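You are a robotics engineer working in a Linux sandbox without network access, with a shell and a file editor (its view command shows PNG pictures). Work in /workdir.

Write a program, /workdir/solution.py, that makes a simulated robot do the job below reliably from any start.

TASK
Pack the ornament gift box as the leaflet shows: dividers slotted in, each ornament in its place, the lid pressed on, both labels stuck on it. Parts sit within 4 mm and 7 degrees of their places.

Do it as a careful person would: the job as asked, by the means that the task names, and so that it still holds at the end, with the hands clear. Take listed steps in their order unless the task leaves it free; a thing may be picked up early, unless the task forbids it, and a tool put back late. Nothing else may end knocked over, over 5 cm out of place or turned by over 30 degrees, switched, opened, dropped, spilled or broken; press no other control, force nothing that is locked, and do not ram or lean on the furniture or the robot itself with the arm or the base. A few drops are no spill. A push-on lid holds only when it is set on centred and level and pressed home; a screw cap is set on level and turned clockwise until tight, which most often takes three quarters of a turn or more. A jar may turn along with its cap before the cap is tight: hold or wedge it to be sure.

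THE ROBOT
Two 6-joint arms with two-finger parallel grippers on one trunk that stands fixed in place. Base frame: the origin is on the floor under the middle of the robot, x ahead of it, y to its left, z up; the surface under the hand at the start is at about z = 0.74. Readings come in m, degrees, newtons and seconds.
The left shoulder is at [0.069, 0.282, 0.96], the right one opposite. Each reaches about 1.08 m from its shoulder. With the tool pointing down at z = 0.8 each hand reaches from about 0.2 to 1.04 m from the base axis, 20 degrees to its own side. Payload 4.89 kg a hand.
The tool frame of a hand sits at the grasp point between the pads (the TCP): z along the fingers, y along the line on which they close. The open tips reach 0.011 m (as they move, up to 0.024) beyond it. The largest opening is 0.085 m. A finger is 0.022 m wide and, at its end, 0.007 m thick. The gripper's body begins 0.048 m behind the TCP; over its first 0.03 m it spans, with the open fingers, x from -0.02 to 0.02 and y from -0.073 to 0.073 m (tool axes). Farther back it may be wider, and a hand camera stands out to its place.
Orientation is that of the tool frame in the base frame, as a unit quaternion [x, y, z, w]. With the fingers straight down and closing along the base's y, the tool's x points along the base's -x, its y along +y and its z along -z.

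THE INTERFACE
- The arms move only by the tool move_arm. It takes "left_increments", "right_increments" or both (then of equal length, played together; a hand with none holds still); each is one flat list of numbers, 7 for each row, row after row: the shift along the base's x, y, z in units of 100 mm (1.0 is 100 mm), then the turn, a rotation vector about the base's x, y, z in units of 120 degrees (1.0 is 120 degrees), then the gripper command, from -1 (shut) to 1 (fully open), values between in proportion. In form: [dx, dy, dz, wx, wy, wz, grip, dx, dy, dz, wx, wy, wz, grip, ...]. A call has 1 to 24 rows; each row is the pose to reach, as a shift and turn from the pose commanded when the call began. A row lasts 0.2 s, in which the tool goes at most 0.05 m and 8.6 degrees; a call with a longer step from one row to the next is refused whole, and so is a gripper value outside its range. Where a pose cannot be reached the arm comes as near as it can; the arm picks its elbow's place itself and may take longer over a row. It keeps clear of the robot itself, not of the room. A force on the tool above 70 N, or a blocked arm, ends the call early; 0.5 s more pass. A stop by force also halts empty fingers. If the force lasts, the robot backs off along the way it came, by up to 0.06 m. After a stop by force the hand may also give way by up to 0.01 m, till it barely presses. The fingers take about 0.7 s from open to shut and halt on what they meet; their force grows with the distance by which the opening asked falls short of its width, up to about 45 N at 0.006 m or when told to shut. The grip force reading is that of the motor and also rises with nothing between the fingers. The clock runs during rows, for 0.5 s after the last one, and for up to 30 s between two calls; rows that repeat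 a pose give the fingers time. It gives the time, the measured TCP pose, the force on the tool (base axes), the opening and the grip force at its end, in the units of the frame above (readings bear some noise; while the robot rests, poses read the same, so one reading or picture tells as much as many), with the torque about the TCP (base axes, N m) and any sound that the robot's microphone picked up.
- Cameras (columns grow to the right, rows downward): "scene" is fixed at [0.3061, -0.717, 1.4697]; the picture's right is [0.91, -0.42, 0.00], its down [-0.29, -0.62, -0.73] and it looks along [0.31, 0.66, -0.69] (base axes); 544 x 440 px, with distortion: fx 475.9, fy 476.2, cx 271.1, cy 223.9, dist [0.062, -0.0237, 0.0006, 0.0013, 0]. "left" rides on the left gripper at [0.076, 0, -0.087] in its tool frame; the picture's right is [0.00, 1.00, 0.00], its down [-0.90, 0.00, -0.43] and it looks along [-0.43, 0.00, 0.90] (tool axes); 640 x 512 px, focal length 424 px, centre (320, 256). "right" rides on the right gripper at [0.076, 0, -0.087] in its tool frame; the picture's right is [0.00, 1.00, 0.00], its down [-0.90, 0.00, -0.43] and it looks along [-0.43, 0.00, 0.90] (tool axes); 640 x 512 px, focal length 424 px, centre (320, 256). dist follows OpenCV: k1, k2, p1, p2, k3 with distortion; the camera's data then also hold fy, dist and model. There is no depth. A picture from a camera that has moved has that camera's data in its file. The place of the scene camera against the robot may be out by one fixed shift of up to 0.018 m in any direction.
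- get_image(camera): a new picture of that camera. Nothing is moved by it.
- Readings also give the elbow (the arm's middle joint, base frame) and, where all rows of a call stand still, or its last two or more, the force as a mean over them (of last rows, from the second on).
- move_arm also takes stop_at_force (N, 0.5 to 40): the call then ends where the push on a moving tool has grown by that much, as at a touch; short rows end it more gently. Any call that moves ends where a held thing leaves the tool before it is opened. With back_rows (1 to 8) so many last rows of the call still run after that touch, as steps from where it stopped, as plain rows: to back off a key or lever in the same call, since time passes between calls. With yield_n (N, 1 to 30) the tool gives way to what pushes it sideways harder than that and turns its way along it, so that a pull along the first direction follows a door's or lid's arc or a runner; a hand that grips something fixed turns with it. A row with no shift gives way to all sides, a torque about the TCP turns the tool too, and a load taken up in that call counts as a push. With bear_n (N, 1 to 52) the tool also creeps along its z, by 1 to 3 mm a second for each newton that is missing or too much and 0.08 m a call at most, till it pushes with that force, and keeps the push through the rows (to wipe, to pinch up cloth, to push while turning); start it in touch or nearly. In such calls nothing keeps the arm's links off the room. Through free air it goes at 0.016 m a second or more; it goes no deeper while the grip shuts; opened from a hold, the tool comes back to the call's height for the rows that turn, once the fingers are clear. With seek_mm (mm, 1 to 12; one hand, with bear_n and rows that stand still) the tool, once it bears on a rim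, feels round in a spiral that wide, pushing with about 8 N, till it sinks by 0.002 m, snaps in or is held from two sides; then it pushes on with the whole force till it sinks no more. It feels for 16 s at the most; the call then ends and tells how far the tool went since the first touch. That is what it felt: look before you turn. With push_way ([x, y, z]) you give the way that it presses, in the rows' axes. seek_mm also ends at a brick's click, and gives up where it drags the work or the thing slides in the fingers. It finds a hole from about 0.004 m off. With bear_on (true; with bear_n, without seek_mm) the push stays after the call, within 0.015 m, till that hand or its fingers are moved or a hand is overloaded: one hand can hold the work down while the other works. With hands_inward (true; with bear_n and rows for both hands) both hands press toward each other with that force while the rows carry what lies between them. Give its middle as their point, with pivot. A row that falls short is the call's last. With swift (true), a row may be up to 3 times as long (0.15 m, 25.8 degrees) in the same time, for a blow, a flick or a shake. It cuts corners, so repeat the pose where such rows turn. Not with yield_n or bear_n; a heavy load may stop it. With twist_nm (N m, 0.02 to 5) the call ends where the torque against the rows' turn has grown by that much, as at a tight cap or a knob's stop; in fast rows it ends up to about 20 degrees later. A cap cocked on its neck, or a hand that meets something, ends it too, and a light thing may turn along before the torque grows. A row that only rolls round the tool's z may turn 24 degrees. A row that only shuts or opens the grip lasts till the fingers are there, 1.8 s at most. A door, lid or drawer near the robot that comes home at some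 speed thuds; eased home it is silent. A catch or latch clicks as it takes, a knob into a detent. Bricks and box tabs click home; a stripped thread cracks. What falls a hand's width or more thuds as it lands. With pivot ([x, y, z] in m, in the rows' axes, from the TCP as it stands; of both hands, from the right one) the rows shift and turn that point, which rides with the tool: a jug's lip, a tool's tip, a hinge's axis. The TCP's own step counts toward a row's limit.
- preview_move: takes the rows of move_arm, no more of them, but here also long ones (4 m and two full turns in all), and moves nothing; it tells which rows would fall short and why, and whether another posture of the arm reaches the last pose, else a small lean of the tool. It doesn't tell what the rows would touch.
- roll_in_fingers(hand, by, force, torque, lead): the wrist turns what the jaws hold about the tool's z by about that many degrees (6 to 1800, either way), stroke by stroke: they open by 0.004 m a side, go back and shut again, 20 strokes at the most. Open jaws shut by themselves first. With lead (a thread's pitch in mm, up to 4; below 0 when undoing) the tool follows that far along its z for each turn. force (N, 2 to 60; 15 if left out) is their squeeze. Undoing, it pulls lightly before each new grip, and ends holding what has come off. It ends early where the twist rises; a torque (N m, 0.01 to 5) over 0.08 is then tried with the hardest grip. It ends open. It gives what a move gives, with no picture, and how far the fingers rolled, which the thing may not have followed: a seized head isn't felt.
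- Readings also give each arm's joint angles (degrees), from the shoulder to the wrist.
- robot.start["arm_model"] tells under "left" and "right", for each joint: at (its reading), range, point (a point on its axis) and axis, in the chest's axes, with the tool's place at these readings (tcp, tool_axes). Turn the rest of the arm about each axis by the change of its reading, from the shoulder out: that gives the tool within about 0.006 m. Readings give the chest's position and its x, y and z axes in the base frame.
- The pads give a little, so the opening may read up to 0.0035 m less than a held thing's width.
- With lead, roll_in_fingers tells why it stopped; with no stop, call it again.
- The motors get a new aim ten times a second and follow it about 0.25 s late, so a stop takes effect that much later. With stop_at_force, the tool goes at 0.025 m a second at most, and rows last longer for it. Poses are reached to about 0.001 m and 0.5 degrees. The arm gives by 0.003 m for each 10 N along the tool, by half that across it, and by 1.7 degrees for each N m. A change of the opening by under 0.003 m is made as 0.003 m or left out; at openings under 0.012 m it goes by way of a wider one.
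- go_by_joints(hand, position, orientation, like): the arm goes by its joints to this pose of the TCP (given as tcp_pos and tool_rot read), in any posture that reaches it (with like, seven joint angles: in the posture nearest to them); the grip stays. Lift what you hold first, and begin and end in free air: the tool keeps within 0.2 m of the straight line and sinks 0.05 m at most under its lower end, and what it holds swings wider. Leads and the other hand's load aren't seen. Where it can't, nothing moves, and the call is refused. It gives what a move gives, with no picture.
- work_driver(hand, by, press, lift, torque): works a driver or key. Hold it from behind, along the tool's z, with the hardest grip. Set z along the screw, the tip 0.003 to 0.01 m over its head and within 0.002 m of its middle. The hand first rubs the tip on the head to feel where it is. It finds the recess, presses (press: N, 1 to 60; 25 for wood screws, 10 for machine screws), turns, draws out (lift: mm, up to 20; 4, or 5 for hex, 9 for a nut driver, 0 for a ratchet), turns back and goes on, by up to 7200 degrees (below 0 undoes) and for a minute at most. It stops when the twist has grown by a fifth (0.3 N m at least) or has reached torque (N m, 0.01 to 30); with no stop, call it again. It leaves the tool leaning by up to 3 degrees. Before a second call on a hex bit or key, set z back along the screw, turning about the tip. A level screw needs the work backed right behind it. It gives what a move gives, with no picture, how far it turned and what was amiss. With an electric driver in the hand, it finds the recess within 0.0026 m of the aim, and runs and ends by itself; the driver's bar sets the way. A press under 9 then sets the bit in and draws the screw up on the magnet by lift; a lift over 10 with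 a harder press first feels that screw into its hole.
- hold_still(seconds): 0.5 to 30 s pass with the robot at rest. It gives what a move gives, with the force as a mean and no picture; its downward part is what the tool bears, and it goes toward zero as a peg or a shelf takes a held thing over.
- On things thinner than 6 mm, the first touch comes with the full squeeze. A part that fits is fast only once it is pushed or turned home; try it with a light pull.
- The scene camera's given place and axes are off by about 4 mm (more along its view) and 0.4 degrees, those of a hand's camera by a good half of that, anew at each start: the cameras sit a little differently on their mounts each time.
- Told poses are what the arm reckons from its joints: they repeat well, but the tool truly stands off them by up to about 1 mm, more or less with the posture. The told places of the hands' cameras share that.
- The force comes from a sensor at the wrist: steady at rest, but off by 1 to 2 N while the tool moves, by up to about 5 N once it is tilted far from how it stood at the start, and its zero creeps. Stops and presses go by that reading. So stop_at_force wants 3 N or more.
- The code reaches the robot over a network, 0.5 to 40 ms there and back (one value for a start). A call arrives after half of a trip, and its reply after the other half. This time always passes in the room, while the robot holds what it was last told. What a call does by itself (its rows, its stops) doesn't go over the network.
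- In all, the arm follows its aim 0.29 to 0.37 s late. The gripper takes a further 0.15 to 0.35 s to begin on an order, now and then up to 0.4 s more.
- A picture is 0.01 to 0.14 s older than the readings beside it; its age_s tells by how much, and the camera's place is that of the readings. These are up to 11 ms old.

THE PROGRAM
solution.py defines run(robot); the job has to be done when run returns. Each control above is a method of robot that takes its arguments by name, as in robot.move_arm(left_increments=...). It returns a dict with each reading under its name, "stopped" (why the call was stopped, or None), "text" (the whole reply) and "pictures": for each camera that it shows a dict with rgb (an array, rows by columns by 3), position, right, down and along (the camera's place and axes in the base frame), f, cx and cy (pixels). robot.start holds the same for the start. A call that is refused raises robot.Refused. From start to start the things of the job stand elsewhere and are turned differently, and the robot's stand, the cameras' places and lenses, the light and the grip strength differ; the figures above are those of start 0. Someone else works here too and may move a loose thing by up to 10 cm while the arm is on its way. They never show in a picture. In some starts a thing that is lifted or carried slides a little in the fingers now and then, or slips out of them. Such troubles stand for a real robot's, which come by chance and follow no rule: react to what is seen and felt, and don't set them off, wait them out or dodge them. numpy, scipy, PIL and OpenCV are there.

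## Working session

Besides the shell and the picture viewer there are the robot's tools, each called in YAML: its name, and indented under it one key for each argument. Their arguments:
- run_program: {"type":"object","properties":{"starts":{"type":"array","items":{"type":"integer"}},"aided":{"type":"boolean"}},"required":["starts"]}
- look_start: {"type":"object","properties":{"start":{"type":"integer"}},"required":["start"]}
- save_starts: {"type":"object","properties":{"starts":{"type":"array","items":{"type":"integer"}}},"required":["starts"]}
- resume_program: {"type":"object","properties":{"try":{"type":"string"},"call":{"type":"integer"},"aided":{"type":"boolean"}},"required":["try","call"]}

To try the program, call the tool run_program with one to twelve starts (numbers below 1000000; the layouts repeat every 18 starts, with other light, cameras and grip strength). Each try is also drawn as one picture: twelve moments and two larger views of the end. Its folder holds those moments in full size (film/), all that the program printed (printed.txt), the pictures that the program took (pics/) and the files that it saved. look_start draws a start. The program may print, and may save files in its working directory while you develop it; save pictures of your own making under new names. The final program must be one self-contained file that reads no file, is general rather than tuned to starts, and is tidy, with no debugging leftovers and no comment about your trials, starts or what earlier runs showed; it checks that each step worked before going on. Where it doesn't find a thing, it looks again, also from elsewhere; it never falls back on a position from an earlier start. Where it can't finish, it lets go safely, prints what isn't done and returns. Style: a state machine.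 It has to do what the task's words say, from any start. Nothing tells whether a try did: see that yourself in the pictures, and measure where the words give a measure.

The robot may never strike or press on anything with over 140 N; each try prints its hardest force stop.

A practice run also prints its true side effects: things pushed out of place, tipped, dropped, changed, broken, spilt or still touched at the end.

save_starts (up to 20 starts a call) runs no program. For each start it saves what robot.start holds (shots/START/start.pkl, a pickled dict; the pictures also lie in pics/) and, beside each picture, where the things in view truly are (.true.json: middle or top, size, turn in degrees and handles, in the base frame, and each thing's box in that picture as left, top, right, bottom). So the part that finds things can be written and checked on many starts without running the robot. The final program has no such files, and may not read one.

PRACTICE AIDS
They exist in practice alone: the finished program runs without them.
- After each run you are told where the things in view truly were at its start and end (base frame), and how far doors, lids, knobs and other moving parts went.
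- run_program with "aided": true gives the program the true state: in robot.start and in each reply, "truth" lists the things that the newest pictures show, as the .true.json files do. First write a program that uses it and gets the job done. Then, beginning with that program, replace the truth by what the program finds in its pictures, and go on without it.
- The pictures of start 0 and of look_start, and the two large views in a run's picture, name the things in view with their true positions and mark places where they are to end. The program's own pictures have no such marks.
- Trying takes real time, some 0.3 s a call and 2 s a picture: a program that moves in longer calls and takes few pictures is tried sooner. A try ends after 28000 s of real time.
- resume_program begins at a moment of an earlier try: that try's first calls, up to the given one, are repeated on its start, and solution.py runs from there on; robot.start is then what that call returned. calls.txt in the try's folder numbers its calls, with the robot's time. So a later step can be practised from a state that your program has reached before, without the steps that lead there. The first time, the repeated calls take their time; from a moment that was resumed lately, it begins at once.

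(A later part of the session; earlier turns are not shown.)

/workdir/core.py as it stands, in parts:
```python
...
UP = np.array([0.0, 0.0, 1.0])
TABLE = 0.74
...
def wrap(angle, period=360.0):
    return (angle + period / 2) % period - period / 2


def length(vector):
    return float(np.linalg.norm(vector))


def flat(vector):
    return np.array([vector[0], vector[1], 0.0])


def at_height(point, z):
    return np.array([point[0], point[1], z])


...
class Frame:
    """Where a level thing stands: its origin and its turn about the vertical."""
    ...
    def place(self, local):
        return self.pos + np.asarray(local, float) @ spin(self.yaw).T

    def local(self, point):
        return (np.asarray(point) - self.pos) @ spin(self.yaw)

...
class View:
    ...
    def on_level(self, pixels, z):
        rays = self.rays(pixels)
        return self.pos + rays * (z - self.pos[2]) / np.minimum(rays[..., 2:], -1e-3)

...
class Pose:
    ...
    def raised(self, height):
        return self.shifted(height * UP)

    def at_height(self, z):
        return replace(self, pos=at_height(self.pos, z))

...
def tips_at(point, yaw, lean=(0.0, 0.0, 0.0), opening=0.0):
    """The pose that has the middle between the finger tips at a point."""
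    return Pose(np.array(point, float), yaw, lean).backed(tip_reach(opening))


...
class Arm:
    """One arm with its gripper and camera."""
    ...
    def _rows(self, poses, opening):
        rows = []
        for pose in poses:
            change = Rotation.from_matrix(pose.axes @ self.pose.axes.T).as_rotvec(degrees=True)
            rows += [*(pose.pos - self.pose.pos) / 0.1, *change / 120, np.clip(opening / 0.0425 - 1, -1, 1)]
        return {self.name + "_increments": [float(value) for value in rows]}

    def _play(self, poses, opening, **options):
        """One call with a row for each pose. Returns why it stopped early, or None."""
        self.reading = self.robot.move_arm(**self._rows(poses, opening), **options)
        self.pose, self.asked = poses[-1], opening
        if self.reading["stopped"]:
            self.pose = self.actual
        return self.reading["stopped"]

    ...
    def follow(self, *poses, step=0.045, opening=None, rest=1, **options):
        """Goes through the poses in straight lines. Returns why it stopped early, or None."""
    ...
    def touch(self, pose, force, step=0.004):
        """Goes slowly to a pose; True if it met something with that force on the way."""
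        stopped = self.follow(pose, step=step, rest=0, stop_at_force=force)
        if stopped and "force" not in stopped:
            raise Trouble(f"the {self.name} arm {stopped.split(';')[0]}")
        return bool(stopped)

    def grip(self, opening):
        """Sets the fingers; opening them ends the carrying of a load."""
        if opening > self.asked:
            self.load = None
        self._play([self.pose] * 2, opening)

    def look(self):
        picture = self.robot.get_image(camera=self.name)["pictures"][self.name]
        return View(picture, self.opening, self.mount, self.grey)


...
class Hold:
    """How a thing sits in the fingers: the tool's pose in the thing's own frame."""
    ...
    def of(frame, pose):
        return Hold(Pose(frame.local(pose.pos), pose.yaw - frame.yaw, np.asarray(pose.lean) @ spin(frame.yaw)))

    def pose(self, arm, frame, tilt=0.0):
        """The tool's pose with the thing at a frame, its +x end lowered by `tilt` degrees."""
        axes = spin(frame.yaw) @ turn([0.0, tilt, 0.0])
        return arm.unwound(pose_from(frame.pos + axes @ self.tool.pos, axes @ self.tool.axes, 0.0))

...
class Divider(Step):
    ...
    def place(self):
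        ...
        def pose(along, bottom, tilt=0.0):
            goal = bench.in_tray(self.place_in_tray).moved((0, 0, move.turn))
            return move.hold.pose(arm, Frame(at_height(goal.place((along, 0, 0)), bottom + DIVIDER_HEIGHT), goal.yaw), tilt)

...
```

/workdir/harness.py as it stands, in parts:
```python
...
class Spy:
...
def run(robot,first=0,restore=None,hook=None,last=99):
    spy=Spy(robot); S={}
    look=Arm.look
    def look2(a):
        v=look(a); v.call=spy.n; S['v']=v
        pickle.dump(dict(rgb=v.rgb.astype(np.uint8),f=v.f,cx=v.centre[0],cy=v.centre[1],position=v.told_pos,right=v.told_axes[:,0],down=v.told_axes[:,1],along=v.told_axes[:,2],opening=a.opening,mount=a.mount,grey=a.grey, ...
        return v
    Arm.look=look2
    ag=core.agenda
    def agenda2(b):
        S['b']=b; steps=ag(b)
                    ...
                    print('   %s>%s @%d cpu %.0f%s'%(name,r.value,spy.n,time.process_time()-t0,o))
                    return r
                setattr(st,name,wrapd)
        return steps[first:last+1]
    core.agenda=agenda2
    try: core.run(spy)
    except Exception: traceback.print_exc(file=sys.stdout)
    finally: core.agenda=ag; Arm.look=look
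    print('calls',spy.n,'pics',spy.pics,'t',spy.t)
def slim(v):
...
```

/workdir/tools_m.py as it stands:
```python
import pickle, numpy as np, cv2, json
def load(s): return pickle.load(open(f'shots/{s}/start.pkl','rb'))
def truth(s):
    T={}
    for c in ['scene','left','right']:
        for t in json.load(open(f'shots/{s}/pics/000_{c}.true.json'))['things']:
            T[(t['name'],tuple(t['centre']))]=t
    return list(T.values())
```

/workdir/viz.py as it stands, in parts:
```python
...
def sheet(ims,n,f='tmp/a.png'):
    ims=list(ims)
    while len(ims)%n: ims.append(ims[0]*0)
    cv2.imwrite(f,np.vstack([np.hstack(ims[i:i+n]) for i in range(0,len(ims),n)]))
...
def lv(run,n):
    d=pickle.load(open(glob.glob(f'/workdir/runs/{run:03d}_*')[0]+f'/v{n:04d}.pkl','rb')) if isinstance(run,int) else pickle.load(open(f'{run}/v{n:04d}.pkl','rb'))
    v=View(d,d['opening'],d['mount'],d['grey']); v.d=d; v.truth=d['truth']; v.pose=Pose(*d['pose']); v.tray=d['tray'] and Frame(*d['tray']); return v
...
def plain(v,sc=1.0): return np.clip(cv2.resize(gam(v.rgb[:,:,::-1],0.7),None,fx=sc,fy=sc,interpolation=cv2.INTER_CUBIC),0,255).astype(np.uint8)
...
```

```bash
cd /workdir && python3 - <<'E'
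p='harness.py'; s=open(p).read()
s=s.replace("    spy=Spy(robot); S={}\n","    spy=Spy(robot); S={}; real=sys.stdout; sys.stdout=open('log.txt','w',buffering=1)\n")
s=s.replace("    print('calls',spy.n,'pics',spy.pics,'t',spy.t)","    print('calls',spy.n,'pics',spy.pics,'t',spy.t); sys.stdout=real; L=open('log.txt').read().splitlines(); print('\\n'.join(L[-2:])[-400:])")
open(p,'w').write(s)
E
cat > lg.py <<'E'
# compact log: lg.py run [from step] [to step]
import sys,glob,re,os
for d in sorted(glob.glob('/workdir/runs/%03d_*'%int(sys.argv[1].split(':')[0]))):
    if ':' in sys.argv[1] and not d.endswith('start'+sys.argv[1].split(':')[1]): continue
    a,b=(int(sys.argv[2]) if len(sys.argv)>2 else 0),(int(sys.argv[3]) if len(sys.argv)>3 else 99)
    print('=====',d.split('/')[-1]); out=''; i=0
    for l in open(d+('/log.txt' if os.path.exists(d+'/log.txt') else '/printed.txt')):
        l=l.rstrip()
        if l.startswith('#'): i=int(l[1:].split()[0])
        if not a<=i<=b: continue
        if l.startswith('#'): out+='\n'+re.sub(r' t=\d+','',l.replace('the ','').replace('first ','1').replace('second ','2'))+':'; continue
        if re.match(r'\s+(find>pick|recover>check|search>find|set_aside>find|find>check)',l): continue
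        l=re.sub(r' cpu \d\b','',l); l=re.sub(r'\s+',' ',l); l=re.sub(r' trayerr \[([^]]*)\]',lambda m:' TRAY[%s]'%m[1] if max(abs(float(x)) for x in m[1].split())>1.5 else '',l)
        l=re.sub(r'stopped in row \d+ \(\w+ hand\): the ','',l).replace('; the commanded pose is now the','').replace('on the tool passed its limit at ','').replace('(the readings','').replace('held thing left the tool','LEFT')
        l=re.sub(r'^the [\w ]+: ',' **',l); l=re.sub(r'lid Frame.*?\)\)','',l).replace('[ ','[').replace('lean 0 ','').replace('pick>place','pk').replace('check>done','ok').replace('. ',' ')
        if re.fullmatch(r' ?place>check @\d+',l): continue
        out+=l+';'
    print(out)
E
python3 lg.py 44 4
```

```text
===== 044_start6

#4 1pine cone  @125: pk @135 left yaw 92 open 47 w 29.5; ok @147 err [-1.8 0.4 -1.3] TRUE [-1.1 2 2 ] tilt 90;
#5 2pine cone  @147: pk @156 left yaw 90 open 47 w 29.5; ok @168 err [-5.6 -0.6 -0.4] TRUE [-5.8 0.1 -1 ] tilt 90;
#6 1yarn ball  @168: pk @177 left yaw -30 open 49 w 27.4; ok @189 err [1.9 0.5 0 ] TRUE [2.4 1.4 151 ] tilt 130;
#7 2yarn ball  @189: pk @198 left yaw -15 open 49 w 26.6; **it has slipped out of the fingers; heard 200 thud; check>find @201; **no arm can take it; check>find @206; **no arm can take it; check>find @210; **no arm can take it; check>find @214; **no arm can take it; check>find @218; **no arm can take it;
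#8 1gold bauble  @220: pk @230 left lean 50 yaw -29 open 51 w 34.9; ok @238 err [-2.6 1.5 0 ] TRUE [0.6 2.1 107 ] tilt 51;
#9 2gold bauble  @238: pk @247 left lean 50 yaw -59 open 51 w 34.9; **it met something on the way down; recover>place @253; **it met something on the way down; recover>place @258; **it met something on the way down; recover>place @263; **it met something on the way down; recover>place @268; **it met something on the way down; recover>place @273; **it met something on the way down;
#10 1red bauble  @282: pk @292 left lean 51 yaw 15 open 51 w 34.9; ok @300 err [-0.2 -0.7 0 ] TRUE [1.6 0.5 -104 ] tilt 52;
#11 2red bauble  @300: pk @309 left lean 50 yaw 1 open 51 w 34.9; ok @318 err [-1.6 -0.5 0 ] TRUE [-0.4 0.2 -104 ] tilt 51;
#12 1cinnamon bundle  @318: pk @327 left yaw -92 open 42 w 28.1; ok @342 err [0.9 -2.9 -0.7] TRUE [0.1 -3.5 -180 ] tilt 0;
#13 2cinnamon bundle  @342: pick>set_aside @352 left lean 12 yaw 133 open 42 w 28.1 ASIDE; find>find @360; pk @370 left yaw -6 open 42 w 28.1; ok @385 err [0.4 -3.5 0.5] TRUE [-0.9 -3.7 -179 ] tilt 120;
#14 1berry sprig  @385: pk @395 left yaw 89 open 44 w 23.8; ok @403 err [-0.5 1.3 -0.6] TRUE [-0.6 1.5 0 ] tilt 0;
#15 2berry sprig  @403: pick>set_aside @412 left lean 12 yaw -153 open 44 w 26.3 ASIDE; ! 424 force 70 N  w 24.1; pk @425 left yaw -140 open 44 w 22.0; **it has slipped out of the fingers; check>find @428; find>search @428; ! 454 force 70 N  w 44.6; **the fingers closed to 22.7 mm; check>find @457; **the fingers closed to 22.0 mm; check>find @469; ! 478 force 70 N  w 22.3; **the fingers closed to 22.3 mm; check>find @482; pk @491 left yaw -137 open 44 w 22.0; **it has slipped out of the fingers; check>find @494; find>search @494; ! 519 force 70 N  w 21.6; **the fingers closed to 21.6 mm;
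#16 lid  @520: pk @530 right yaw -1 open 60 w 38.9; **it caught on the tray's rim; recover>place @537; **it caught on the tray's rim; recover>place @544; **it caught on the tray's rim; recover>place @551; **it caught on the tray's rim; recover>place @558; heard 570 snap; place>check @573 TRAY[-1.7 -0.6 -0.5]; ok @575 TRAY[-1.6 0.1 -0.1];
#17 price label  @575: **it did not come off the dispenser; ok @587 TRAY[-1.6 0.1 -0.1];
#18 caution label  @587: **no arm can take it; ok @597 TRAY[-1.6 0.1 -0.1];Not done: the second yarn ball (no arm can take it); the second gold bauble (it met something on the way down); the second berry sprig (the fingers closed to 21.6 mm);calls 598 pics 139 t 1154.8;
===== 044_start7

#4 1pine cone  @123: pk @133 left yaw 90 open 47 w 29.6; ok @146 err [-1.4 2.4 4.1] TRUE [0.3 2.2 2 ] tilt 90;
#5 2pine cone  @146: pk @156 left yaw 90 open 47 w 29.6; ok @169 err [2.1 0.5 -0.3] TRUE [2.3 0.2 0 ] tilt 90;
#6 1yarn ball  @169: **the fingers closed to 22.4 mm; check>find @181; ! 189 LEFT w 30.8; ! 190 LEFT w 35.6; pk @191 left yaw -0 open 49 w 25.6; **it has slipped out of the fingers; check>find @194; ! 203 LEFT w 28.4; ! 204 LEFT w 26.4; **the left arm LEFT; check>find @207; pk @216 left yaw 0 open 49 w 27.6; ok @228 err [0.5 0.1 0 ] TRUE [-0 -0.2 45 ] tilt 152;
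#7 2yarn ball  @228: ! 236 LEFT w 27.6; ! 237 LEFT w 25.6; **the left arm LEFT; check>find @240; **the fingers closed to 24.0 mm; check>find @252; **the fingers closed to 23.2 mm; check>find @264; ! 272 LEFT w 26.8; **the fingers closed to 26.8 mm; check>find @276; ! 284 LEFT w 30.4; pk @285 left yaw 0 open 49 w 26.4; **it has slipped out of the fingers; check>find @288; find>find @290; find>search @290; **the fingers closed to 26.0 mm;
#8 1gold bauble  @316: pk @325 left lean 49 yaw 61 open 51 w 34.8; ok @334 err [-2.4 0.6 0 ] TRUE [-0 0.3 68 ] tilt 50;
#9 2gold bauble  @334: pk @343 left lean 50 yaw -30 open 51 w 34.8; ok @351 err [-1.9 0.7 0 ] TRUE [1 1.3 175 ] tilt 51;
#10 1red bauble  @351: pk @360 left lean 50 yaw -14 open 51 w 34.8; ok @368 err [-2 -0.7 0 ] TRUE [-0 -0.3 99 ] tilt 51;
#11 2red bauble  @368: pk @377 left lean 51 yaw 0 open 51 w 34.8; ok @385 err [-1.8 -0.1 0 ] TRUE [1 -0.3 50 ] tilt 52;
#12 1cinnamon bundle  @385: pick>set_aside @394 left lean 12 yaw 141 open 42 w 28.0 ASIDE; pk @410 left yaw -4 open 42 w 28.0; ok @425 err [-0.7 -3.1 -0.7] TRUE [-0 -3.4 -1 ] tilt 0;
#13 2cinnamon bundle  @425: pk @434 left yaw 38 open 42 w 28.0; check>check @451 TRUE [-1 -2.4 1 ] tilt 0; ok @453 err [-1.6 -2.7 0.8] TRUE [-1 -2.4 1 ] tilt 0;
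#14 1berry sprig  @453: ! 461 LEFT w 24.8; ! 462 LEFT w 22.4; **the left arm LEFT; check>find @465; ! 473 LEFT w 22.8; **the fingers closed to 22.8 mm; check>find @477; ! 485 force 70 N  w 22.8; **the fingers closed to 22.8 mm; check>find @489; ! 497 force 70 N  w 22.0; **the fingers closed to 22.0 mm; check>find @501; ! 509 force 70 N  w 27.2; pk @510 left yaw -67 open 44 w 22.4; **it has slipped out of the fingers; check>find @513; ! 521 force 70 N  w 20.4; **the fingers closed to 20.4 mm;
#15 2berry sprig  @522: **the fingers closed to 20.8 mm; check>find @534; **the fingers closed to 22.0 mm; check>find @546; **the fingers closed to 22.4 mm; check>find @558; pk @567 left yaw -78 open 44 w 24.8; ok @575 err [5.2 -3.5 -0.6] TRUE [2 -2.7 -180 ] tilt 109;
#16 lid  @575: pk @585 right yaw -9 open 60 w 38.8; heard 595 snap; ok @600;
#17 price label  @600: pk @609 right lean 45 yaw 87 open 26 w 0.4; ok @638;
#18 caution label  @638: pk @647 right lean 45 yaw 86 open 26 w 0.4; ok @675;Not done: the second yarn ball (the fingers closed to 26.0 mm); the first berry sprig (the fingers closed to 20.4 mm);calls 677 pics 150 t 1227.1;
```

```bash
cd /workdir && python3 - <<'E'
import re
def show(r,a,b):
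    for l in open(f'runs/{r}/moves.txt'):
        m=re.match(r'(\d+) ',l)
        if m and a<=int(m[1])<=b: print(re.sub(r'\s+',' ',re.sub(r'T \[.*?\] ','',l))[:130])
show('044_start7',173,192); print(); show('044_start7',457,463); print(); show('044_start7',481,486); print(); show('044_start6',418,425)
E
cat > mv.py <<'E'
import re,sys,glob
r,s=sys.argv[1].split(':'); a,b=map(int,sys.argv[2:4])
for l in open(glob.glob('/workdir/runs/%03d_start%s'%(int(r),s))[0]+'/moves.txt'):
    m=re.match(r'(\d+) ',l)
    if m and a<=int(m[1])<=b: print(re.sub(r'\s+',' ',re.sub(r'T \[.*?\] ','',l) if len(sys.argv)<5 else l).replace('stop None','').replace('stopped in row','!').replace('hand): the','')[:140])
E
```

```text
174 l t344 [825.2 358.7 826.9] F [-0.1 -0.4 -0.2] w 49.2 rows 2 stop None 
175 l t345 [824.9 358.5 813.8] F [ 0.1 -0.1 0.1] w 49.2 rows 1 stop None 
176 l t347 [825.3 358.4 778.8] F [-0.3 0.2 -0.1] w 49.2 rows 9 stop 6 
177 l t349 [825.2 358.4 779.4] F [-0.5 0.1 2.3] w 22.4 rows 2 stop None 
178 l t350 [825.5 358.5 778.8] F [-0.1 -0.4 0.1] w 48.8 rows 2 stop None 
179 l t352 [824.8 358.5 828.5] F [-0.2 -0.3 -0.4] w 48.8 rows 5 stop None 
180 l t355 [719.6 110.7 860.5] F [-0.9 0.7 -0.3] w 85.2 rows 11 stop None 
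182 l t358 [849.6 356.5 868.7] F [-0.6 0.1 0. ] w 85.2 rows 11 stop None 
184 l t361 [824.9 358.5 826.8] F [-0.2 -0.5 -0.1] w 85.2 rows 8 stop None 
186 l t362 [824.9 358.5 826.8] F [ 0.1 -0.4 0. ] w 49.2 rows 2 stop None 
187 l t363 [824.7 358.6 814.7] F [-0.1 -0.5 0. ] w 49.2 rows 1 stop None 
188 l t366 [824.6 359. 779.9] F [-0.2 0.2 0. ] w 49.2 rows 9 stop 6 
189 l t368 [824.9 358.4 780.1] F [ 0.1 0.2 -0.4] w 30.8 rows 2 stop None stopped in row 2 (left hand): the held thing left the too
190 l t370 [824.5 358.8 840.2] F [-0.1 0.2 0. ] w 35.6 rows 5 stop None stopped in row 5 (left hand): the held thing left the tool
191 l t371 [824.5 358.8 840. ] F [-0.2 0. -0.1] w 25.6 rows 1 stop None 
192 l t375 [703. 109.1 860.4] F [-0.1 -0.1 0. ] w 25.6 rows 17 stop None 

458 l t859 [527.7 71.8 835.8] F [ 0.1 -0.6 -0.2] w 44.4 rows 2 stop None 
459 l t860 [527.9 71.6 819. ] F [ 0.6 -0.3 -0.1] w 44.4 rows 1 stop None 
460 l t862 [527.8 71.5 783.5] F [ 0.1 -0.3 -0.3] w 44.4 rows 9 stop 6 
461 l t865 [527.7 71.4 783.7] F [ 0.1 -0.9 0.2] w 24.8 rows 2 stop None stopped in row 2 (left hand): the held thing left the tool
462 l t866 [528. 72.5 843.7] F [ 0.1 -0.4 -0.7] w 22.4 rows 6 stop None stopped in row 6 (left hand): the held thing left the tool
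463 l t868 [527.9 72.7 893.5] F [ 0.1 -0.8 -0.3] w 22.4 rows 5 stop None 

482 l t897 [504.8 71.2 834.9] F [ 0. -0.3 0. ] w 44.0 rows 2 stop None 
483 l t898 [504.2 71.7 820.7] F [ 0.2 -0.7 0.3] w 44.0 rows 1 stop None 
484 l t900 [503.4 72. 785.2] F [ 0.2 -0.9 0. ] w 44.0 rows 9 stop 6 
485 l t901 [503.7 71.7 787.4] F [ 0.8 -0.5 2.5] w 22.8 rows 2 stop None stopped in row 1 (left hand): the force on the tool passed
486 l t902 [503.1 72.2 785.6] F [ 0.5 -0.5 0. ] w 43.6 rows 2 stop None 

419 l t875 [440.8 138.2 835.4] F [0.8 0. 0.1] w 85.3 rows 11 stop None 
421 l t877 [440.7 138.2 835.3] F [ 0.6 0.2 -0.1] w 44.3 rows 2 stop None 
422 l t878 [440.2 138.4 820.5] F [0.4 0.5 0. ] w 44.3 rows 1 stop None 
423 l t880 [440.4 138.3 785.4] F [ 0.7 -0.1 0.2] w 44.3 rows 9 stop 6 
424 l t882 [440.7 138.1 787.1] F [ 0.5 0. -0.1] w 24.1 rows 2 stop None stopped in row 1 (left hand): the force on the tool passed
425 l t883 [439.9 137.3 843.9] F [ 0.2 0.7 -0.5] w 22.0 rows 5 stop None 
```

```bash
cd /workdir && cat > solution.py <<'E'
import sys; sys.path.insert(0,'/workdir')
from core import *
def run(robot):
    a=Arm(robot,'left'); a.asked=.049; p=a.pose
    def st(): 
        r=a.reading; return '%.1f/%.0f%s'%(a.opening*1000,r['left_grip_force'],'!'+r['stopped'][-200:].split('the ')[1][:5] if r['stopped'] else '')
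    def seq(name,ops,dz=0):
        a.follow(p.raised(dz),opening=.045,rest=3,step=.003); o=[]
        for op in ops:
            if isinstance(op,list):
                rows=[]
                for w in op: rows+=a._rows([a.pose],w/1000)['left_increments']
                a.reading=robot.move_arm(left_increments=rows); a.asked=op[-1]/1000
            else: a._play([a.pose]*2,op/1000)
            o.append(st())
        for k in range(4): a._play([a.pose],a.asked); o.append(st())
        a._play([p.raised(dz+.004),p.raised(dz+.008)],a.asked); o.append('up '+st())
        for k in range(3): a._play([a.pose],a.asked); o.append(st())
        a._play([p.raised(dz+.004),p.raised(dz)],a.asked)
        print(name,' '.join(o))
    seq('direct',[26]); seq('direct',[26])
    seq('steps',[35,32,29,26]); seq('steps',[[36,33,30,27,27]])
    seq('deep direct',[26],-.005); seq('deep steps',[[36,33,30,27,27]],-.005)
    seq('firm',[[36,33,30,27,24,21,21]],-.005)
    seq('firmer',[[36,33,30,27,24,21,18,15,15]],-.005)
    a.look()
E
```

```text
(no output)
```

resume_program:
  try: "044_start7"
  call: 176

```text
start 7: the program ran to its end; ended at 458 s after 92 calls; force stops 0; side effects: gb twine0 is still touched; picture: runs/045_start7/film.png
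truly, at the start (base frame, m): large kraft tray middle [0.67, 0.025, 0.762], turned -90.0 degrees; long divider middle [0.794, 0.014, 0.764], turned -95.0 degrees; short divider middle [0.828, 0.011, 0.764], turned -95.0 degrees; short divider middle [0.862, 0.009, 0.764], turned -95.0 degrees; red bauble middle [0.493, 0.402, 0.76], turned -143.0 degrees; red bauble middle [0.663, 0.25, 0.766], turned -90.0 degrees; gold bauble middle [0.409, 0.154, 0.76], turned -32.0 degrees; gold bauble middle [0.643, 0.189, 0.764], turned -60.0 degrees; red yarn ball middle [0.824, 0.358, 0.76], turned 122.0 degrees; red yarn ball middle [0.831, 0.427, 0.76], turned 52.0 degrees; gilded pine cone middle [0.723, 0.37, 0.759], turned 180.0 degrees; gilded pine cone middle [0.723, 0.25, 0.759], turned 0.0 degrees; berry sprig middle [0.527, 0.071, 0.754], turned 9.0 degrees; cinnamon bundle middle [0.737, 0.506, 0.752], turned 39.0 degrees; berry sprig middle [0.817, 0.24, 0.758], turned 97.0 degrees; cinnamon bundle middle [0.994, 0.297, 0.752], turned 141.0 degrees
truly, at the end (base frame, m): large kraft tray middle [0.669, 0.024, 0.762], turned -90.0 degrees; long divider middle [0.669, 0.025, 0.762], turned -90.0 degrees; short divider middle [0.669, 0.082, 0.762], turned 179.0 degrees; short divider middle [0.669, -0.033, 0.762], turned 180.0 degrees; red bauble middle [0.493, 0.402, 0.76], turned -143.0 degrees; red bauble middle [0.664, 0.25, 0.765], turned -90.0 degrees; gold bauble middle [0.409, 0.154, 0.76], turned -32.0 degrees; gold bauble middle [0.643, 0.189, 0.764], turned -60.0 degrees; red yarn ball middle [0.825, 0.358, 0.76], turned 121.0 degrees; red yarn ball middle [0.831, 0.428, 0.76], turned 52.0 degrees; gilded pine cone middle [0.694, -0.062, 0.759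], turned 0.0 degrees; gilded pine cone middle [0.642, 0.108, 0.759], turned -178.0 degrees; berry sprig middle [0.527, 0.071, 0.754], turned 9.0 degrees; cinnamon bundle middle [0.737, 0.506, 0.752], turned 39.0 degrees; berry sprig middle [0.817, 0.24, 0.758], turned 97.0 degrees; cinnamon bundle middle [0.994, 0.297, 0.752], turned 141.0 degrees
direct 30.0/1!held  31.2/15 27.2/5 27.2/6 27.2/6 up 27.2/5 27.2/5 27.2/5 27.2/5
direct 27.2/5 27.2/6 27.2/6 27.2/6 27.2/6 up 27.2/6 27.2/5 27.2/6 27.2/6
steps 34.8/0 32.0/2 34.0/2!held  27.2/5 27.2/5 27.2/4 27.2/5 27.2/5 up 27.2/5 27.2/5 27.2/5 27.2/5
steps 31.6/12!held  28.0/4 28.0/4 28.0/4 28.0/4 up 28.0/4 28.0/4 28.0/4 28.0/4
deep direct 28.4/10!held  27.6/4 27.6/4 27.6/4 27.6/3 up 27.6/4 27.6/4 27.2/4 27.2/4
deep steps 28.8/6!held  28.0/4 28.0/4 28.0/4 28.0/4 up 28.0/4 28.0/4 28.0/4 28.0/5
firm 24.4/10 24.4/9 24.4/10 24.4/9 24.4/9 up 24.4/9 24.4/8 24.4/9 24.4/9
firmer 21.2/20 21.2/20 21.2/19 21.2/20 21.2/20 up 21.2/20 21.2/20 21.2/20 21.2/20
```

```bash
cd /workdir && python3 mv.py 44:6 344 358;python3 mv.py 44:6 405 418; python3 - <<'E'
from viz import *
import os
R='runs/044_start6'
ns=[int(f[1:5]) for f in sorted(os.listdir(R)) if f.startswith('v0') and (342<int(f[1:5])<364 or 403<int(f[1:5])<421)]
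ims=[]
for n in ns:
    v=lv(R,n); c=v.on_level(v.centre,.755)
    x=min([x for x in v.truth if 'sprig' in x['name'] or 'cinn' in x['name']],key=lambda x:length(flat(np.array(x['centre'])-c)),default=None)
    print(n,v.d['tag'][1],x and (x['name'],x['centre'],x['yaw'],x['tilt']))
    im=plain(v,.6); cv2.putText(im,str(n),(5,20),0,.6,(0,255,255),1); ims.append(im)
sheet(ims,3)
import tools_m
print([(s,x['name'][:5],x['tilt']) for s in range(18) for x in tools_m.truth(s) if ('sprig' in x['name'] or 'cinn' in x['name']) and x['tilt']>2])
E
```

```text
345 l t730 [960.1 305.3 880.4] F [0.4 0.3 0. ] w 85.0 rows 22  
346 l t734 [979.8 320.4 821.7] F [ 0.7 -0.2 0.4] w 85.0 rows 18  
348 l t736 [979.8 320.5 821.8] F [0.8 0.2 0.7] w 42.5 rows 2  
349 l t737 [980.5 317.8 802.3] F [0.3 0.4 0.8] w 42.5 rows 1  
350 l t740 [982.3 310.1 767.9] F [0.3 0.4 0.9] w 42.5 rows 9 stop 6 
351 l t742 [982.3 310.1 767.9] F [ 0.1 -0.2 1.3] w 28.1 rows 2  
352 l t744 [979.9 323.2 827.2] F [0.2 0.1 0. ] w 28.1 rows 6  
353 l t749 [697.1 185.3 880.5] F [0.5 0.4 0.1] w 28.1 rows 22  
354 l t754 [420.3 30.6 880.6] F [0.5 0.1 0.9] w 28.1 rows 22  
355 l t756 [407.2 23.7 806.3] F [0.2 0.2 0.7] w 28.1 rows 4  
356 l t757 [407.2 23.7 802.4] F [ 0.6 -0.1 0.3] w 28.1 rows 9 stop 4 ! 3 (left  force on the tool changed 
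357 l t758 [407.3 23.6 802.6] F [ 0.3 -0.3 0.5] w 35.6 rows 2  
358 l t759 [398.6 27.9 819.8] F [0.6 0.3 0.2] w 35.6 rows 2  
406 l t850 [834.1 443.9 823.9] F [0.6 0.5 0.7] w 85.3 rows 18  
408 l t852 [834.3 443.8 824.6] F [0.5 0.2 0.6] w 44.3 rows 2  
409 l t853 [837.6 445.2 810.1] F [0.6 0.3 0.6] w 44.3 rows 1  
410 l t855 [843.9 448.4 775.8] F [0.1 0.4 0.5] w 44.3 rows 9 stop 6 
411 l t858 [843.8 448.5 776.1] F [0. 0.3 3.5] w 26.3 rows 2  
412 l t859 [832.9 442.3 834. ] F [ 0.6 0. -0.1] w 26.3 rows 6  
413 l t864 [440.4 137.4 808.7] F [0.3 0.1 0.9] w 26.3 rows 17  
414 l t866 [440.5 136.9 776.1] F [0.8 0.2 0.9] w 26.3 rows 9 stop 4 ! 9 (left  force on the tool changed 
415 l t868 [440.5 136.9 776.1] F [1. 0.2 0.6] w 32.0 rows 2  
416 l t869 [429.8 135.6 822.2] F [ 0.2 -0.3 -0.1] w 32.0 rows 4  
417 l t872 [432.1 142.6 864.6] F [ 0.3 -0.3 1.3] w 85.3 rows 8  
344 find ('cinnamon bundle', [0.993, 0.295, 0.752], 132.0, 0)
347 pick ('cinnamon bundle', [0.993, 0.295, 0.752], 132.0, 0)
360 find ('cinnamon bundle', [0.475, 0.059, 0.752], 174.0, 120)
362 find ('cinnamon bundle', [0.475, 0.059, 0.752], 174.0, 120)
405 find ('berry sprig', [0.858, 0.456, 0.754], -62.0, 0)
407 pick ('berry sprig', [0.858, 0.456, 0.754], -62.0, 0)
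418 find ('berry sprig', [0.444, 0.14, 0.755], 128.0, 109)
420 pick ('berry sprig', [0.444, 0.14, 0.755], 128.0, 109)
[(0, 'berry', 4), (3, 'berry', 4), (3, 'cinna', 4), (3, 'berry', 5), (4, 'berry', 4), (8, 'cinna', 4), (10, 'berry', 4), (13, 'cinna', 3), (14, 'cinna', 4), (14, 'berry', 3), (15, 'berry', 6), (16, 'cinna', 5)]
```

View /workdir/tmp/a.png

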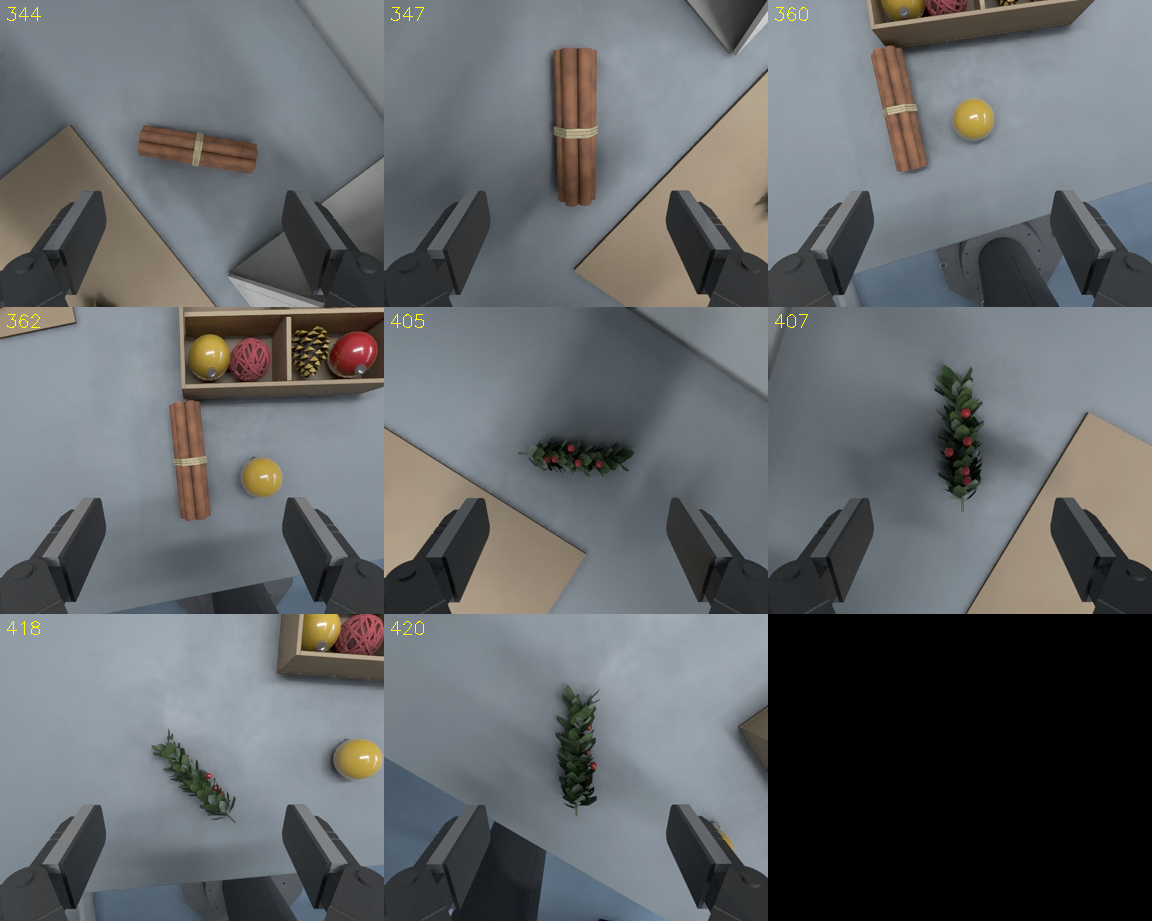

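```bash
cd /workdir && cat > solution.py <<'E'
import sys; sys.path.insert(0,'/workdir')
from core import *
np.set_printoptions(precision=1,suppress=True)
def run(robot):
    a=Arm(robot,'left'); last=[np.array([.527,.071,.754])]
    def T():
        t=robot.get_image(camera='left')['truth']; x=min([x for x in t if 'sprig' in x['name']],key=lambda x:length(np.array(x['centre'])-last[0]))
        last[0]=np.array(x['centre']); return Frame(last[0],x['yaw']-90),x['tilt']
    def st(): 
        r=a.reading; return '%.1f/%.0f%s'%(a.opening*1000,r['left_grip_force'],'!'+r['stopped'][-200:].split('the ')[1][:4] if r['stopped'] else '')
    def trial(depth,sq,drop,rel=28,along=0):
        f,t0=T(); yaw=a.pose.yaw+wrap(f.yaw-a.pose.yaw,180)
        p=tips_at(at_height(f.place((along/1000,0,0)),TABLE+.014-depth/1000),yaw,opening=.024)
        a.follow(p.raised(.03),opening=.034,rest=2); a.touch(p,6); o=[]
        for k in range(5):
            a._play([p]*2,sq/1000); o.append(st())
            if k and not a.reading['stopped']: break
        a.follow(p.raised(.03),step=.01); f1,t1=T(); o.append(st())
        a.follow(p.raised(drop/1000),step=.005); a.grip(rel/1000); a.follow(p.raised(.05),step=.008); f2,t2=T()
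        print(depth,sq,drop,'|',' '.join(o),'| tilt',t0,t1,t2,'hand',f.local(f1.pos)*1000,'end',f.local(f2.pos)*1000,wrap(f2.yaw-f.yaw))
        return t2
    for c in [(0,22,0),(0,18,0),(3,18,0),(-3,18,0),(-3,18,13.5),(-3,18,13.5),(0,18,16.5),(0,18,16.5),(0,18,16.5),(-3,21,13.5),(-6,18,10.5),(-6,18,10.5),(-6,22,10.5),(-6,22,10.5)]:
        trial(*c)
E
```

```text
(no output)
```

resume_program:
  try: "044_start7"
  call: 457
  aided: true

```text
start 7: the program ran to its end; ended at 1054 s after 159 calls; force stops 1, the hardest at 70 N; side effects: none; picture: runs/046_start7/film.png
truly, at the start (base frame, m): large kraft tray middle [0.67, 0.025, 0.762], turned -90.0 degrees; long divider middle [0.794, 0.014, 0.764], turned -95.0 degrees; short divider middle [0.828, 0.011, 0.764], turned -95.0 degrees; short divider middle [0.862, 0.009, 0.764], turned -95.0 degrees; red bauble middle [0.493, 0.402, 0.76], turned -143.0 degrees; red bauble middle [0.663, 0.25, 0.766], turned -90.0 degrees; gold bauble middle [0.409, 0.154, 0.76], turned -32.0 degrees; gold bauble middle [0.643, 0.189, 0.764], turned -60.0 degrees; red yarn ball middle [0.824, 0.358, 0.76], turned 122.0 degrees; red yarn ball middle [0.831, 0.427, 0.76], turned 52.0 degrees; gilded pine cone middle [0.723, 0.37, 0.759], turned 180.0 degrees; gilded pine cone middle [0.723, 0.25, 0.759], turned 0.0 degrees; berry sprig middle [0.527, 0.071, 0.754], turned 9.0 degrees; cinnamon bundle middle [0.737, 0.506, 0.752], turned 39.0 degrees; berry sprig middle [0.817, 0.24, 0.758], turned 97.0 degrees; cinnamon bundle middle [0.994, 0.297, 0.752], turned 141.0 degrees
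truly, at the end (base frame, m): large kraft tray middle [0.673, 0.023, 0.762], turned -91.0 degrees; long divider middle [0.673, 0.023, 0.762], turned -91.0 degrees; short divider middle [0.674, 0.081, 0.762], turned 177.0 degrees; short divider middle [0.672, -0.034, 0.762], turned 179.0 degrees; red bauble middle [0.731, -0.063, 0.763], turned -37.0 degrees; red bauble middle [0.614, 0.114, 0.763], turned -173.0 degrees; gold bauble middle [0.653, -0.062, 0.76], turned 56.0 degrees; gold bauble middle [0.737, 0.109, 0.762], turned 150.0 degrees; red yarn ball middle [0.702, 0.112, 0.76], turned 141.0 degrees; red yarn ball middle [0.789, 0.447, 0.756], turned -68.0 degrees; gilded pine cone middle [0.7, -0.062, 0.76], turned -1.0 degrees; gilded pine cone middle [0.646, 0.104, 0.76], turned 165.0 degrees; berry sprig middle [0.538, 0.105, 0.755], turned -176.0 degrees; cinnamon bundle middle [0.694, 0.026, 0.756], turned -91.0 degrees; berry sprig middle [0.818, 0.24, 0.758], turned 97.0 degrees; cinnamon bundle middle [0.609, 0.024, 0.756], turned 89.0 degrees
0 22 0 | 25.2/11 25.2/11 25.2/11 | tilt 0 0 0 hand [ 0.  0. 30.] end [ 1.  -0.2 50. ] 0.0
0 18 0 | 18.4/2 18.4/2 18.0/0 | tilt 0 0 0 hand [  2.5  -3.4 -50. ] end [  1.7  -2.3 -50. ] 12.0
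3 18 0 | 24.0/26 24.0/26 24.0/25 | tilt 0 1 0 hand [ 1.9 -0.7 31. ] end [ 1.9 -0.7 50. ] 0.0
-3 18 0 | 17.6/0 17.6/0 17.6/0 | tilt 0 109 109 hand [-11.6  45.2 -49. ] end [-11.8  47.4 -49. ] 162.0
-3 18 13.5 | 20.4/0 20.4/0 18.4/0 | tilt 109 109 109 hand [0.3 6.  0. ] end [0.3 6.  0. ] -4.0
-3 18 13.5 | 22.8/18 22.8/18 22.8/18 | tilt 109 94 71 hand [-0.  1. 29.] end [-0.1  5.   0. ] -180.0
0 18 16.5 | 24.0/23 24.0/24 24.0/24 | tilt 71 72 71 hand [-0.1  4.  28. ] end [-0.9 -8.   0. ] -1.0
0 18 16.5 | 24.0/24 24.0/24 24.0/24 | tilt 71 75 109 hand [-0.  1. 29.] end [1. 1. 0.] -180.0
0 18 16.5 | 22.4/17 22.4/17 22.4/17 | tilt 109 91 71 hand [ 2.   0.1 32. ] end [1.9 3.1 0. ] -175.0
-3 21 13.5 | 24.4/14 24.0/13 19.2/0 | tilt 71 71 71 hand [-0.1 -1.   0. ] end [-0.1 -1.   0. ] 0.0
-6 18 10.5 | 20.0/8!held 19.6/6 17.2/0 | tilt 71 71 71 hand [-3.3 -4.8  0. ] end [-3.3 -4.8  0. ] 0.0
-6 18 10.5 | 18.8/4!forc 18.4/3 17.2/0 | tilt 71 71 71 hand [-1.2 -2.9  0. ] end [-1.2 -2.9  0. ] 0.0
-6 22 10.5 | 23.6/5!held 22.0/0!held 22.8/1 21.6/0 | tilt 71 109 109 hand [-3.9  2.2  0. ] end [-3.9  2.2  0. ] -179.0
-6 22 10.5 | 22.4/2 22.0/0!held 22.8/2 22.0/0 | tilt 109 109 109 hand [ 0.9 -1.1  0. ] end [ 0.9 -1.1  0. ] 0.0
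```

```bash
cd /workdir
cat > solution.py <<'E'
import sys; sys.path.insert(0,'/workdir')
from core import *
np.set_printoptions(precision=1,suppress=True)
def run(robot):
    a=Arm(robot,'left'); last=[np.array([.527,.071,.754])]
    def T():
        t=robot.get_image(camera='left')['truth']; x=min([x for x in t if 'sprig' in x['name']],key=lambda x:length(np.array(x['centre'])-last[0]))
        last[0]=np.array(x['centre']); return Frame(last[0],x['yaw']-90),x['tilt']
    def st(): 
        r=a.reading; return '%.1f/%.0f%s'%(a.opening*1000,r['left_grip_force'],'!'+r['stopped'][-200:].split('the ')[1][:4] if r['stopped'] else '')
    cur=[T()]
    def trial(depth,sq,drop,rel=32,along=0,pitch=0,to=None):
        f,t0=cur[0]; yaw=a.pose.yaw+wrap(f.yaw-a.pose.yaw,180); f=Frame(at_height(f.pos,TABLE+.014),f.yaw)
        p=tips_at(at_height(f.place((along/1000,0,0)),TABLE+.014-depth/1000),yaw,opening=.025); H=Hold.of(f,p)
        a.follow(p.raised(.03),opening=.038,rest=2); a.touch(p,6); o=[]
        for k in range(5):
            a._play([p]*2,sq/1000); o.append(st())
            if k and not a.reading['stopped']: break
        g=to or f
        q=H.pose(a,Frame(g.pos+drop/1000*UP,g.yaw),pitch)
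        if to: a.follow(p.raised(.06),q.raised(.06))
        a.follow(q.raised(.012),q,step=.008); o.append(st()); a.grip(rel/1000); a.follow(q.raised(.04),step=.008); last[0]=g.pos; f2,t2=cur[0]=T()
        print(depth,sq,drop,rel,along,pitch,'|',' '.join(o[-2:]),'| tilt',t0,t2,'end',g.local(f2.pos)*1000,wrap(f2.yaw-g.yaw))
        return t2
    trial(2,22,0,34,to=Frame(np.array([.47,.24,.754]),-81))
    for c in [(2,22,9,32,-30,9),(2,22,9,32,-30,9),(1,22,10,31,-30,11),(1,22,10,31,-30,11),(1,22,10,31,30,-11),(1,22,10,31,30,-11),(1,22,4,31),(1,22,4,31),(1,22,17.5,31),(1,22,17.5,31),(1,22,17.5,31),(1,22,17.5,32),(1,22,17.5,32),(1,22,17.5,30)]:
        c=list(c)
        if len(c)>4: c[5]=c[5]
        trial(*c)
E
```

```text
(no output)
```

resume_program:
  try: "044_start7"
  call: 457
  aided: true

```text
start 7: the program ran to its end; ended at 1049 s after 122 calls; force stops 0; side effects: none; picture: runs/047_start7/film.png
truly, at the start (base frame, m): large kraft tray middle [0.67, 0.025, 0.762], turned -90.0 degrees; long divider middle [0.794, 0.014, 0.764], turned -95.0 degrees; short divider middle [0.828, 0.011, 0.764], turned -95.0 degrees; short divider middle [0.862, 0.009, 0.764], turned -95.0 degrees; red bauble middle [0.493, 0.402, 0.76], turned -143.0 degrees; red bauble middle [0.663, 0.25, 0.766], turned -90.0 degrees; gold bauble middle [0.409, 0.154, 0.76], turned -32.0 degrees; gold bauble middle [0.643, 0.189, 0.764], turned -60.0 degrees; red yarn ball middle [0.824, 0.358, 0.76], turned 122.0 degrees; red yarn ball middle [0.831, 0.427, 0.76], turned 52.0 degrees; gilded pine cone middle [0.723, 0.37, 0.759], turned 180.0 degrees; gilded pine cone middle [0.723, 0.25, 0.759], turned 0.0 degrees; berry sprig middle [0.527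, 0.071, 0.754], turned 9.0 degrees; cinnamon bundle middle [0.737, 0.506, 0.752], turned 39.0 degrees; berry sprig middle [0.817, 0.24, 0.758], turned 97.0 degrees; cinnamon bundle middle [0.994, 0.297, 0.752], turned 141.0 degrees
truly, at the end (base frame, m): large kraft tray middle [0.668, 0.025, 0.762], turned -90.0 degrees; long divider middle [0.668, 0.025, 0.762], turned -90.0 degrees; short divider middle [0.669, 0.082, 0.762], turned 179.0 degrees; short divider middle [0.668, -0.033, 0.762], turned 179.0 degrees; red bauble middle [0.725, -0.061, 0.763], turned -33.0 degrees; red bauble middle [0.608, 0.109, 0.763], turned -171.0 degrees; gold bauble middle [0.608, -0.06, 0.763], turned 82.0 degrees; gold bauble middle [0.73, 0.114, 0.763], turned 166.0 degrees; red yarn ball middle [0.694, 0.109, 0.76], turned 135.0 degrees; red yarn ball middle [0.789, 0.447, 0.756], turned -68.0 degrees; gilded pine cone middle [0.692, -0.061, 0.76], turned 0.0 degrees; gilded pine cone middle [0.642, 0.108, 0.76], turned -179.0 degrees; berry sprig middle [0.488, 0.262, 0.755], turned 12.0 degrees; cinnamon bundle middle [0.726, 0.026, 0.756], turned -89.0 degrees; berry sprig middle [0.818, 0.24, 0.758], turned 97.0 degrees; cinnamon bundle middle [0.611, 0.024, 0.756], turned 89.0 degrees
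2 22 0 34 0 0 | 25.2/13 25.2/13 | tilt 0 0 end [0. 0. 0.] 0.0
2 22 9 32 -30 9 | 25.2/12 25.2/12 | tilt 0 0 end [-3.8  1.6  0. ] -5.0
2 22 9 32 -30 9 | 25.6/12 25.2/12 | tilt 0 0 end [ 3.  -0.2  0. ] 1.0
1 22 10 31 -30 11 | 25.6/14 25.6/14 | tilt 0 0 end [-6.2 -2.5  0. ] -4.0
1 22 10 31 -30 11 | 25.2/11 25.2/11 | tilt 0 0 end [-3.   1.1  0. ] -1.0
1 22 10 31 30 -11 | 25.6/14 25.6/13 | tilt 0 0 end [3. 2. 0.] 2.0
1 22 10 31 30 -11 | 25.2/14 25.2/14 | tilt 0 0 end [-2.   0.1  0. ] 0.0
1 22 4 31 0 0 | 25.2/14 25.2/14 | tilt 0 0 end [-0. -1.  0.] 1.0
1 22 4 31 0 0 | 25.6/13 25.6/13 | tilt 0 0 end [0. 0. 0.] 0.0
1 22 17.5 31 0 0 | 25.2/11 25.2/11 | tilt 0 0 end [ 0.7 -5.   0. ] 11.0
1 22 17.5 31 0 0 | 25.6/12 25.2/12 | tilt 0 109 end [ 0.2 29.8  1. ] -177.0
1 22 17.5 31 0 0 | 24.0/8 24.0/8 | tilt 109 71 end [4.3 7.1 1. ] 179.0
1 22 17.5 32 0 0 | 24.0/8 24.0/8 | tilt 71 109 end [1.7 5.8 1. ] 177.0
1 22 17.5 32 0 0 | 24.0/7 24.0/7 | tilt 109 109 end [ 6.1 -4.5  1. ] 0.0
1 22 17.5 30 0 0 | 24.8/12 24.8/11 | tilt 109 71 end [-0.4  7.3  1. ] 179.0
```

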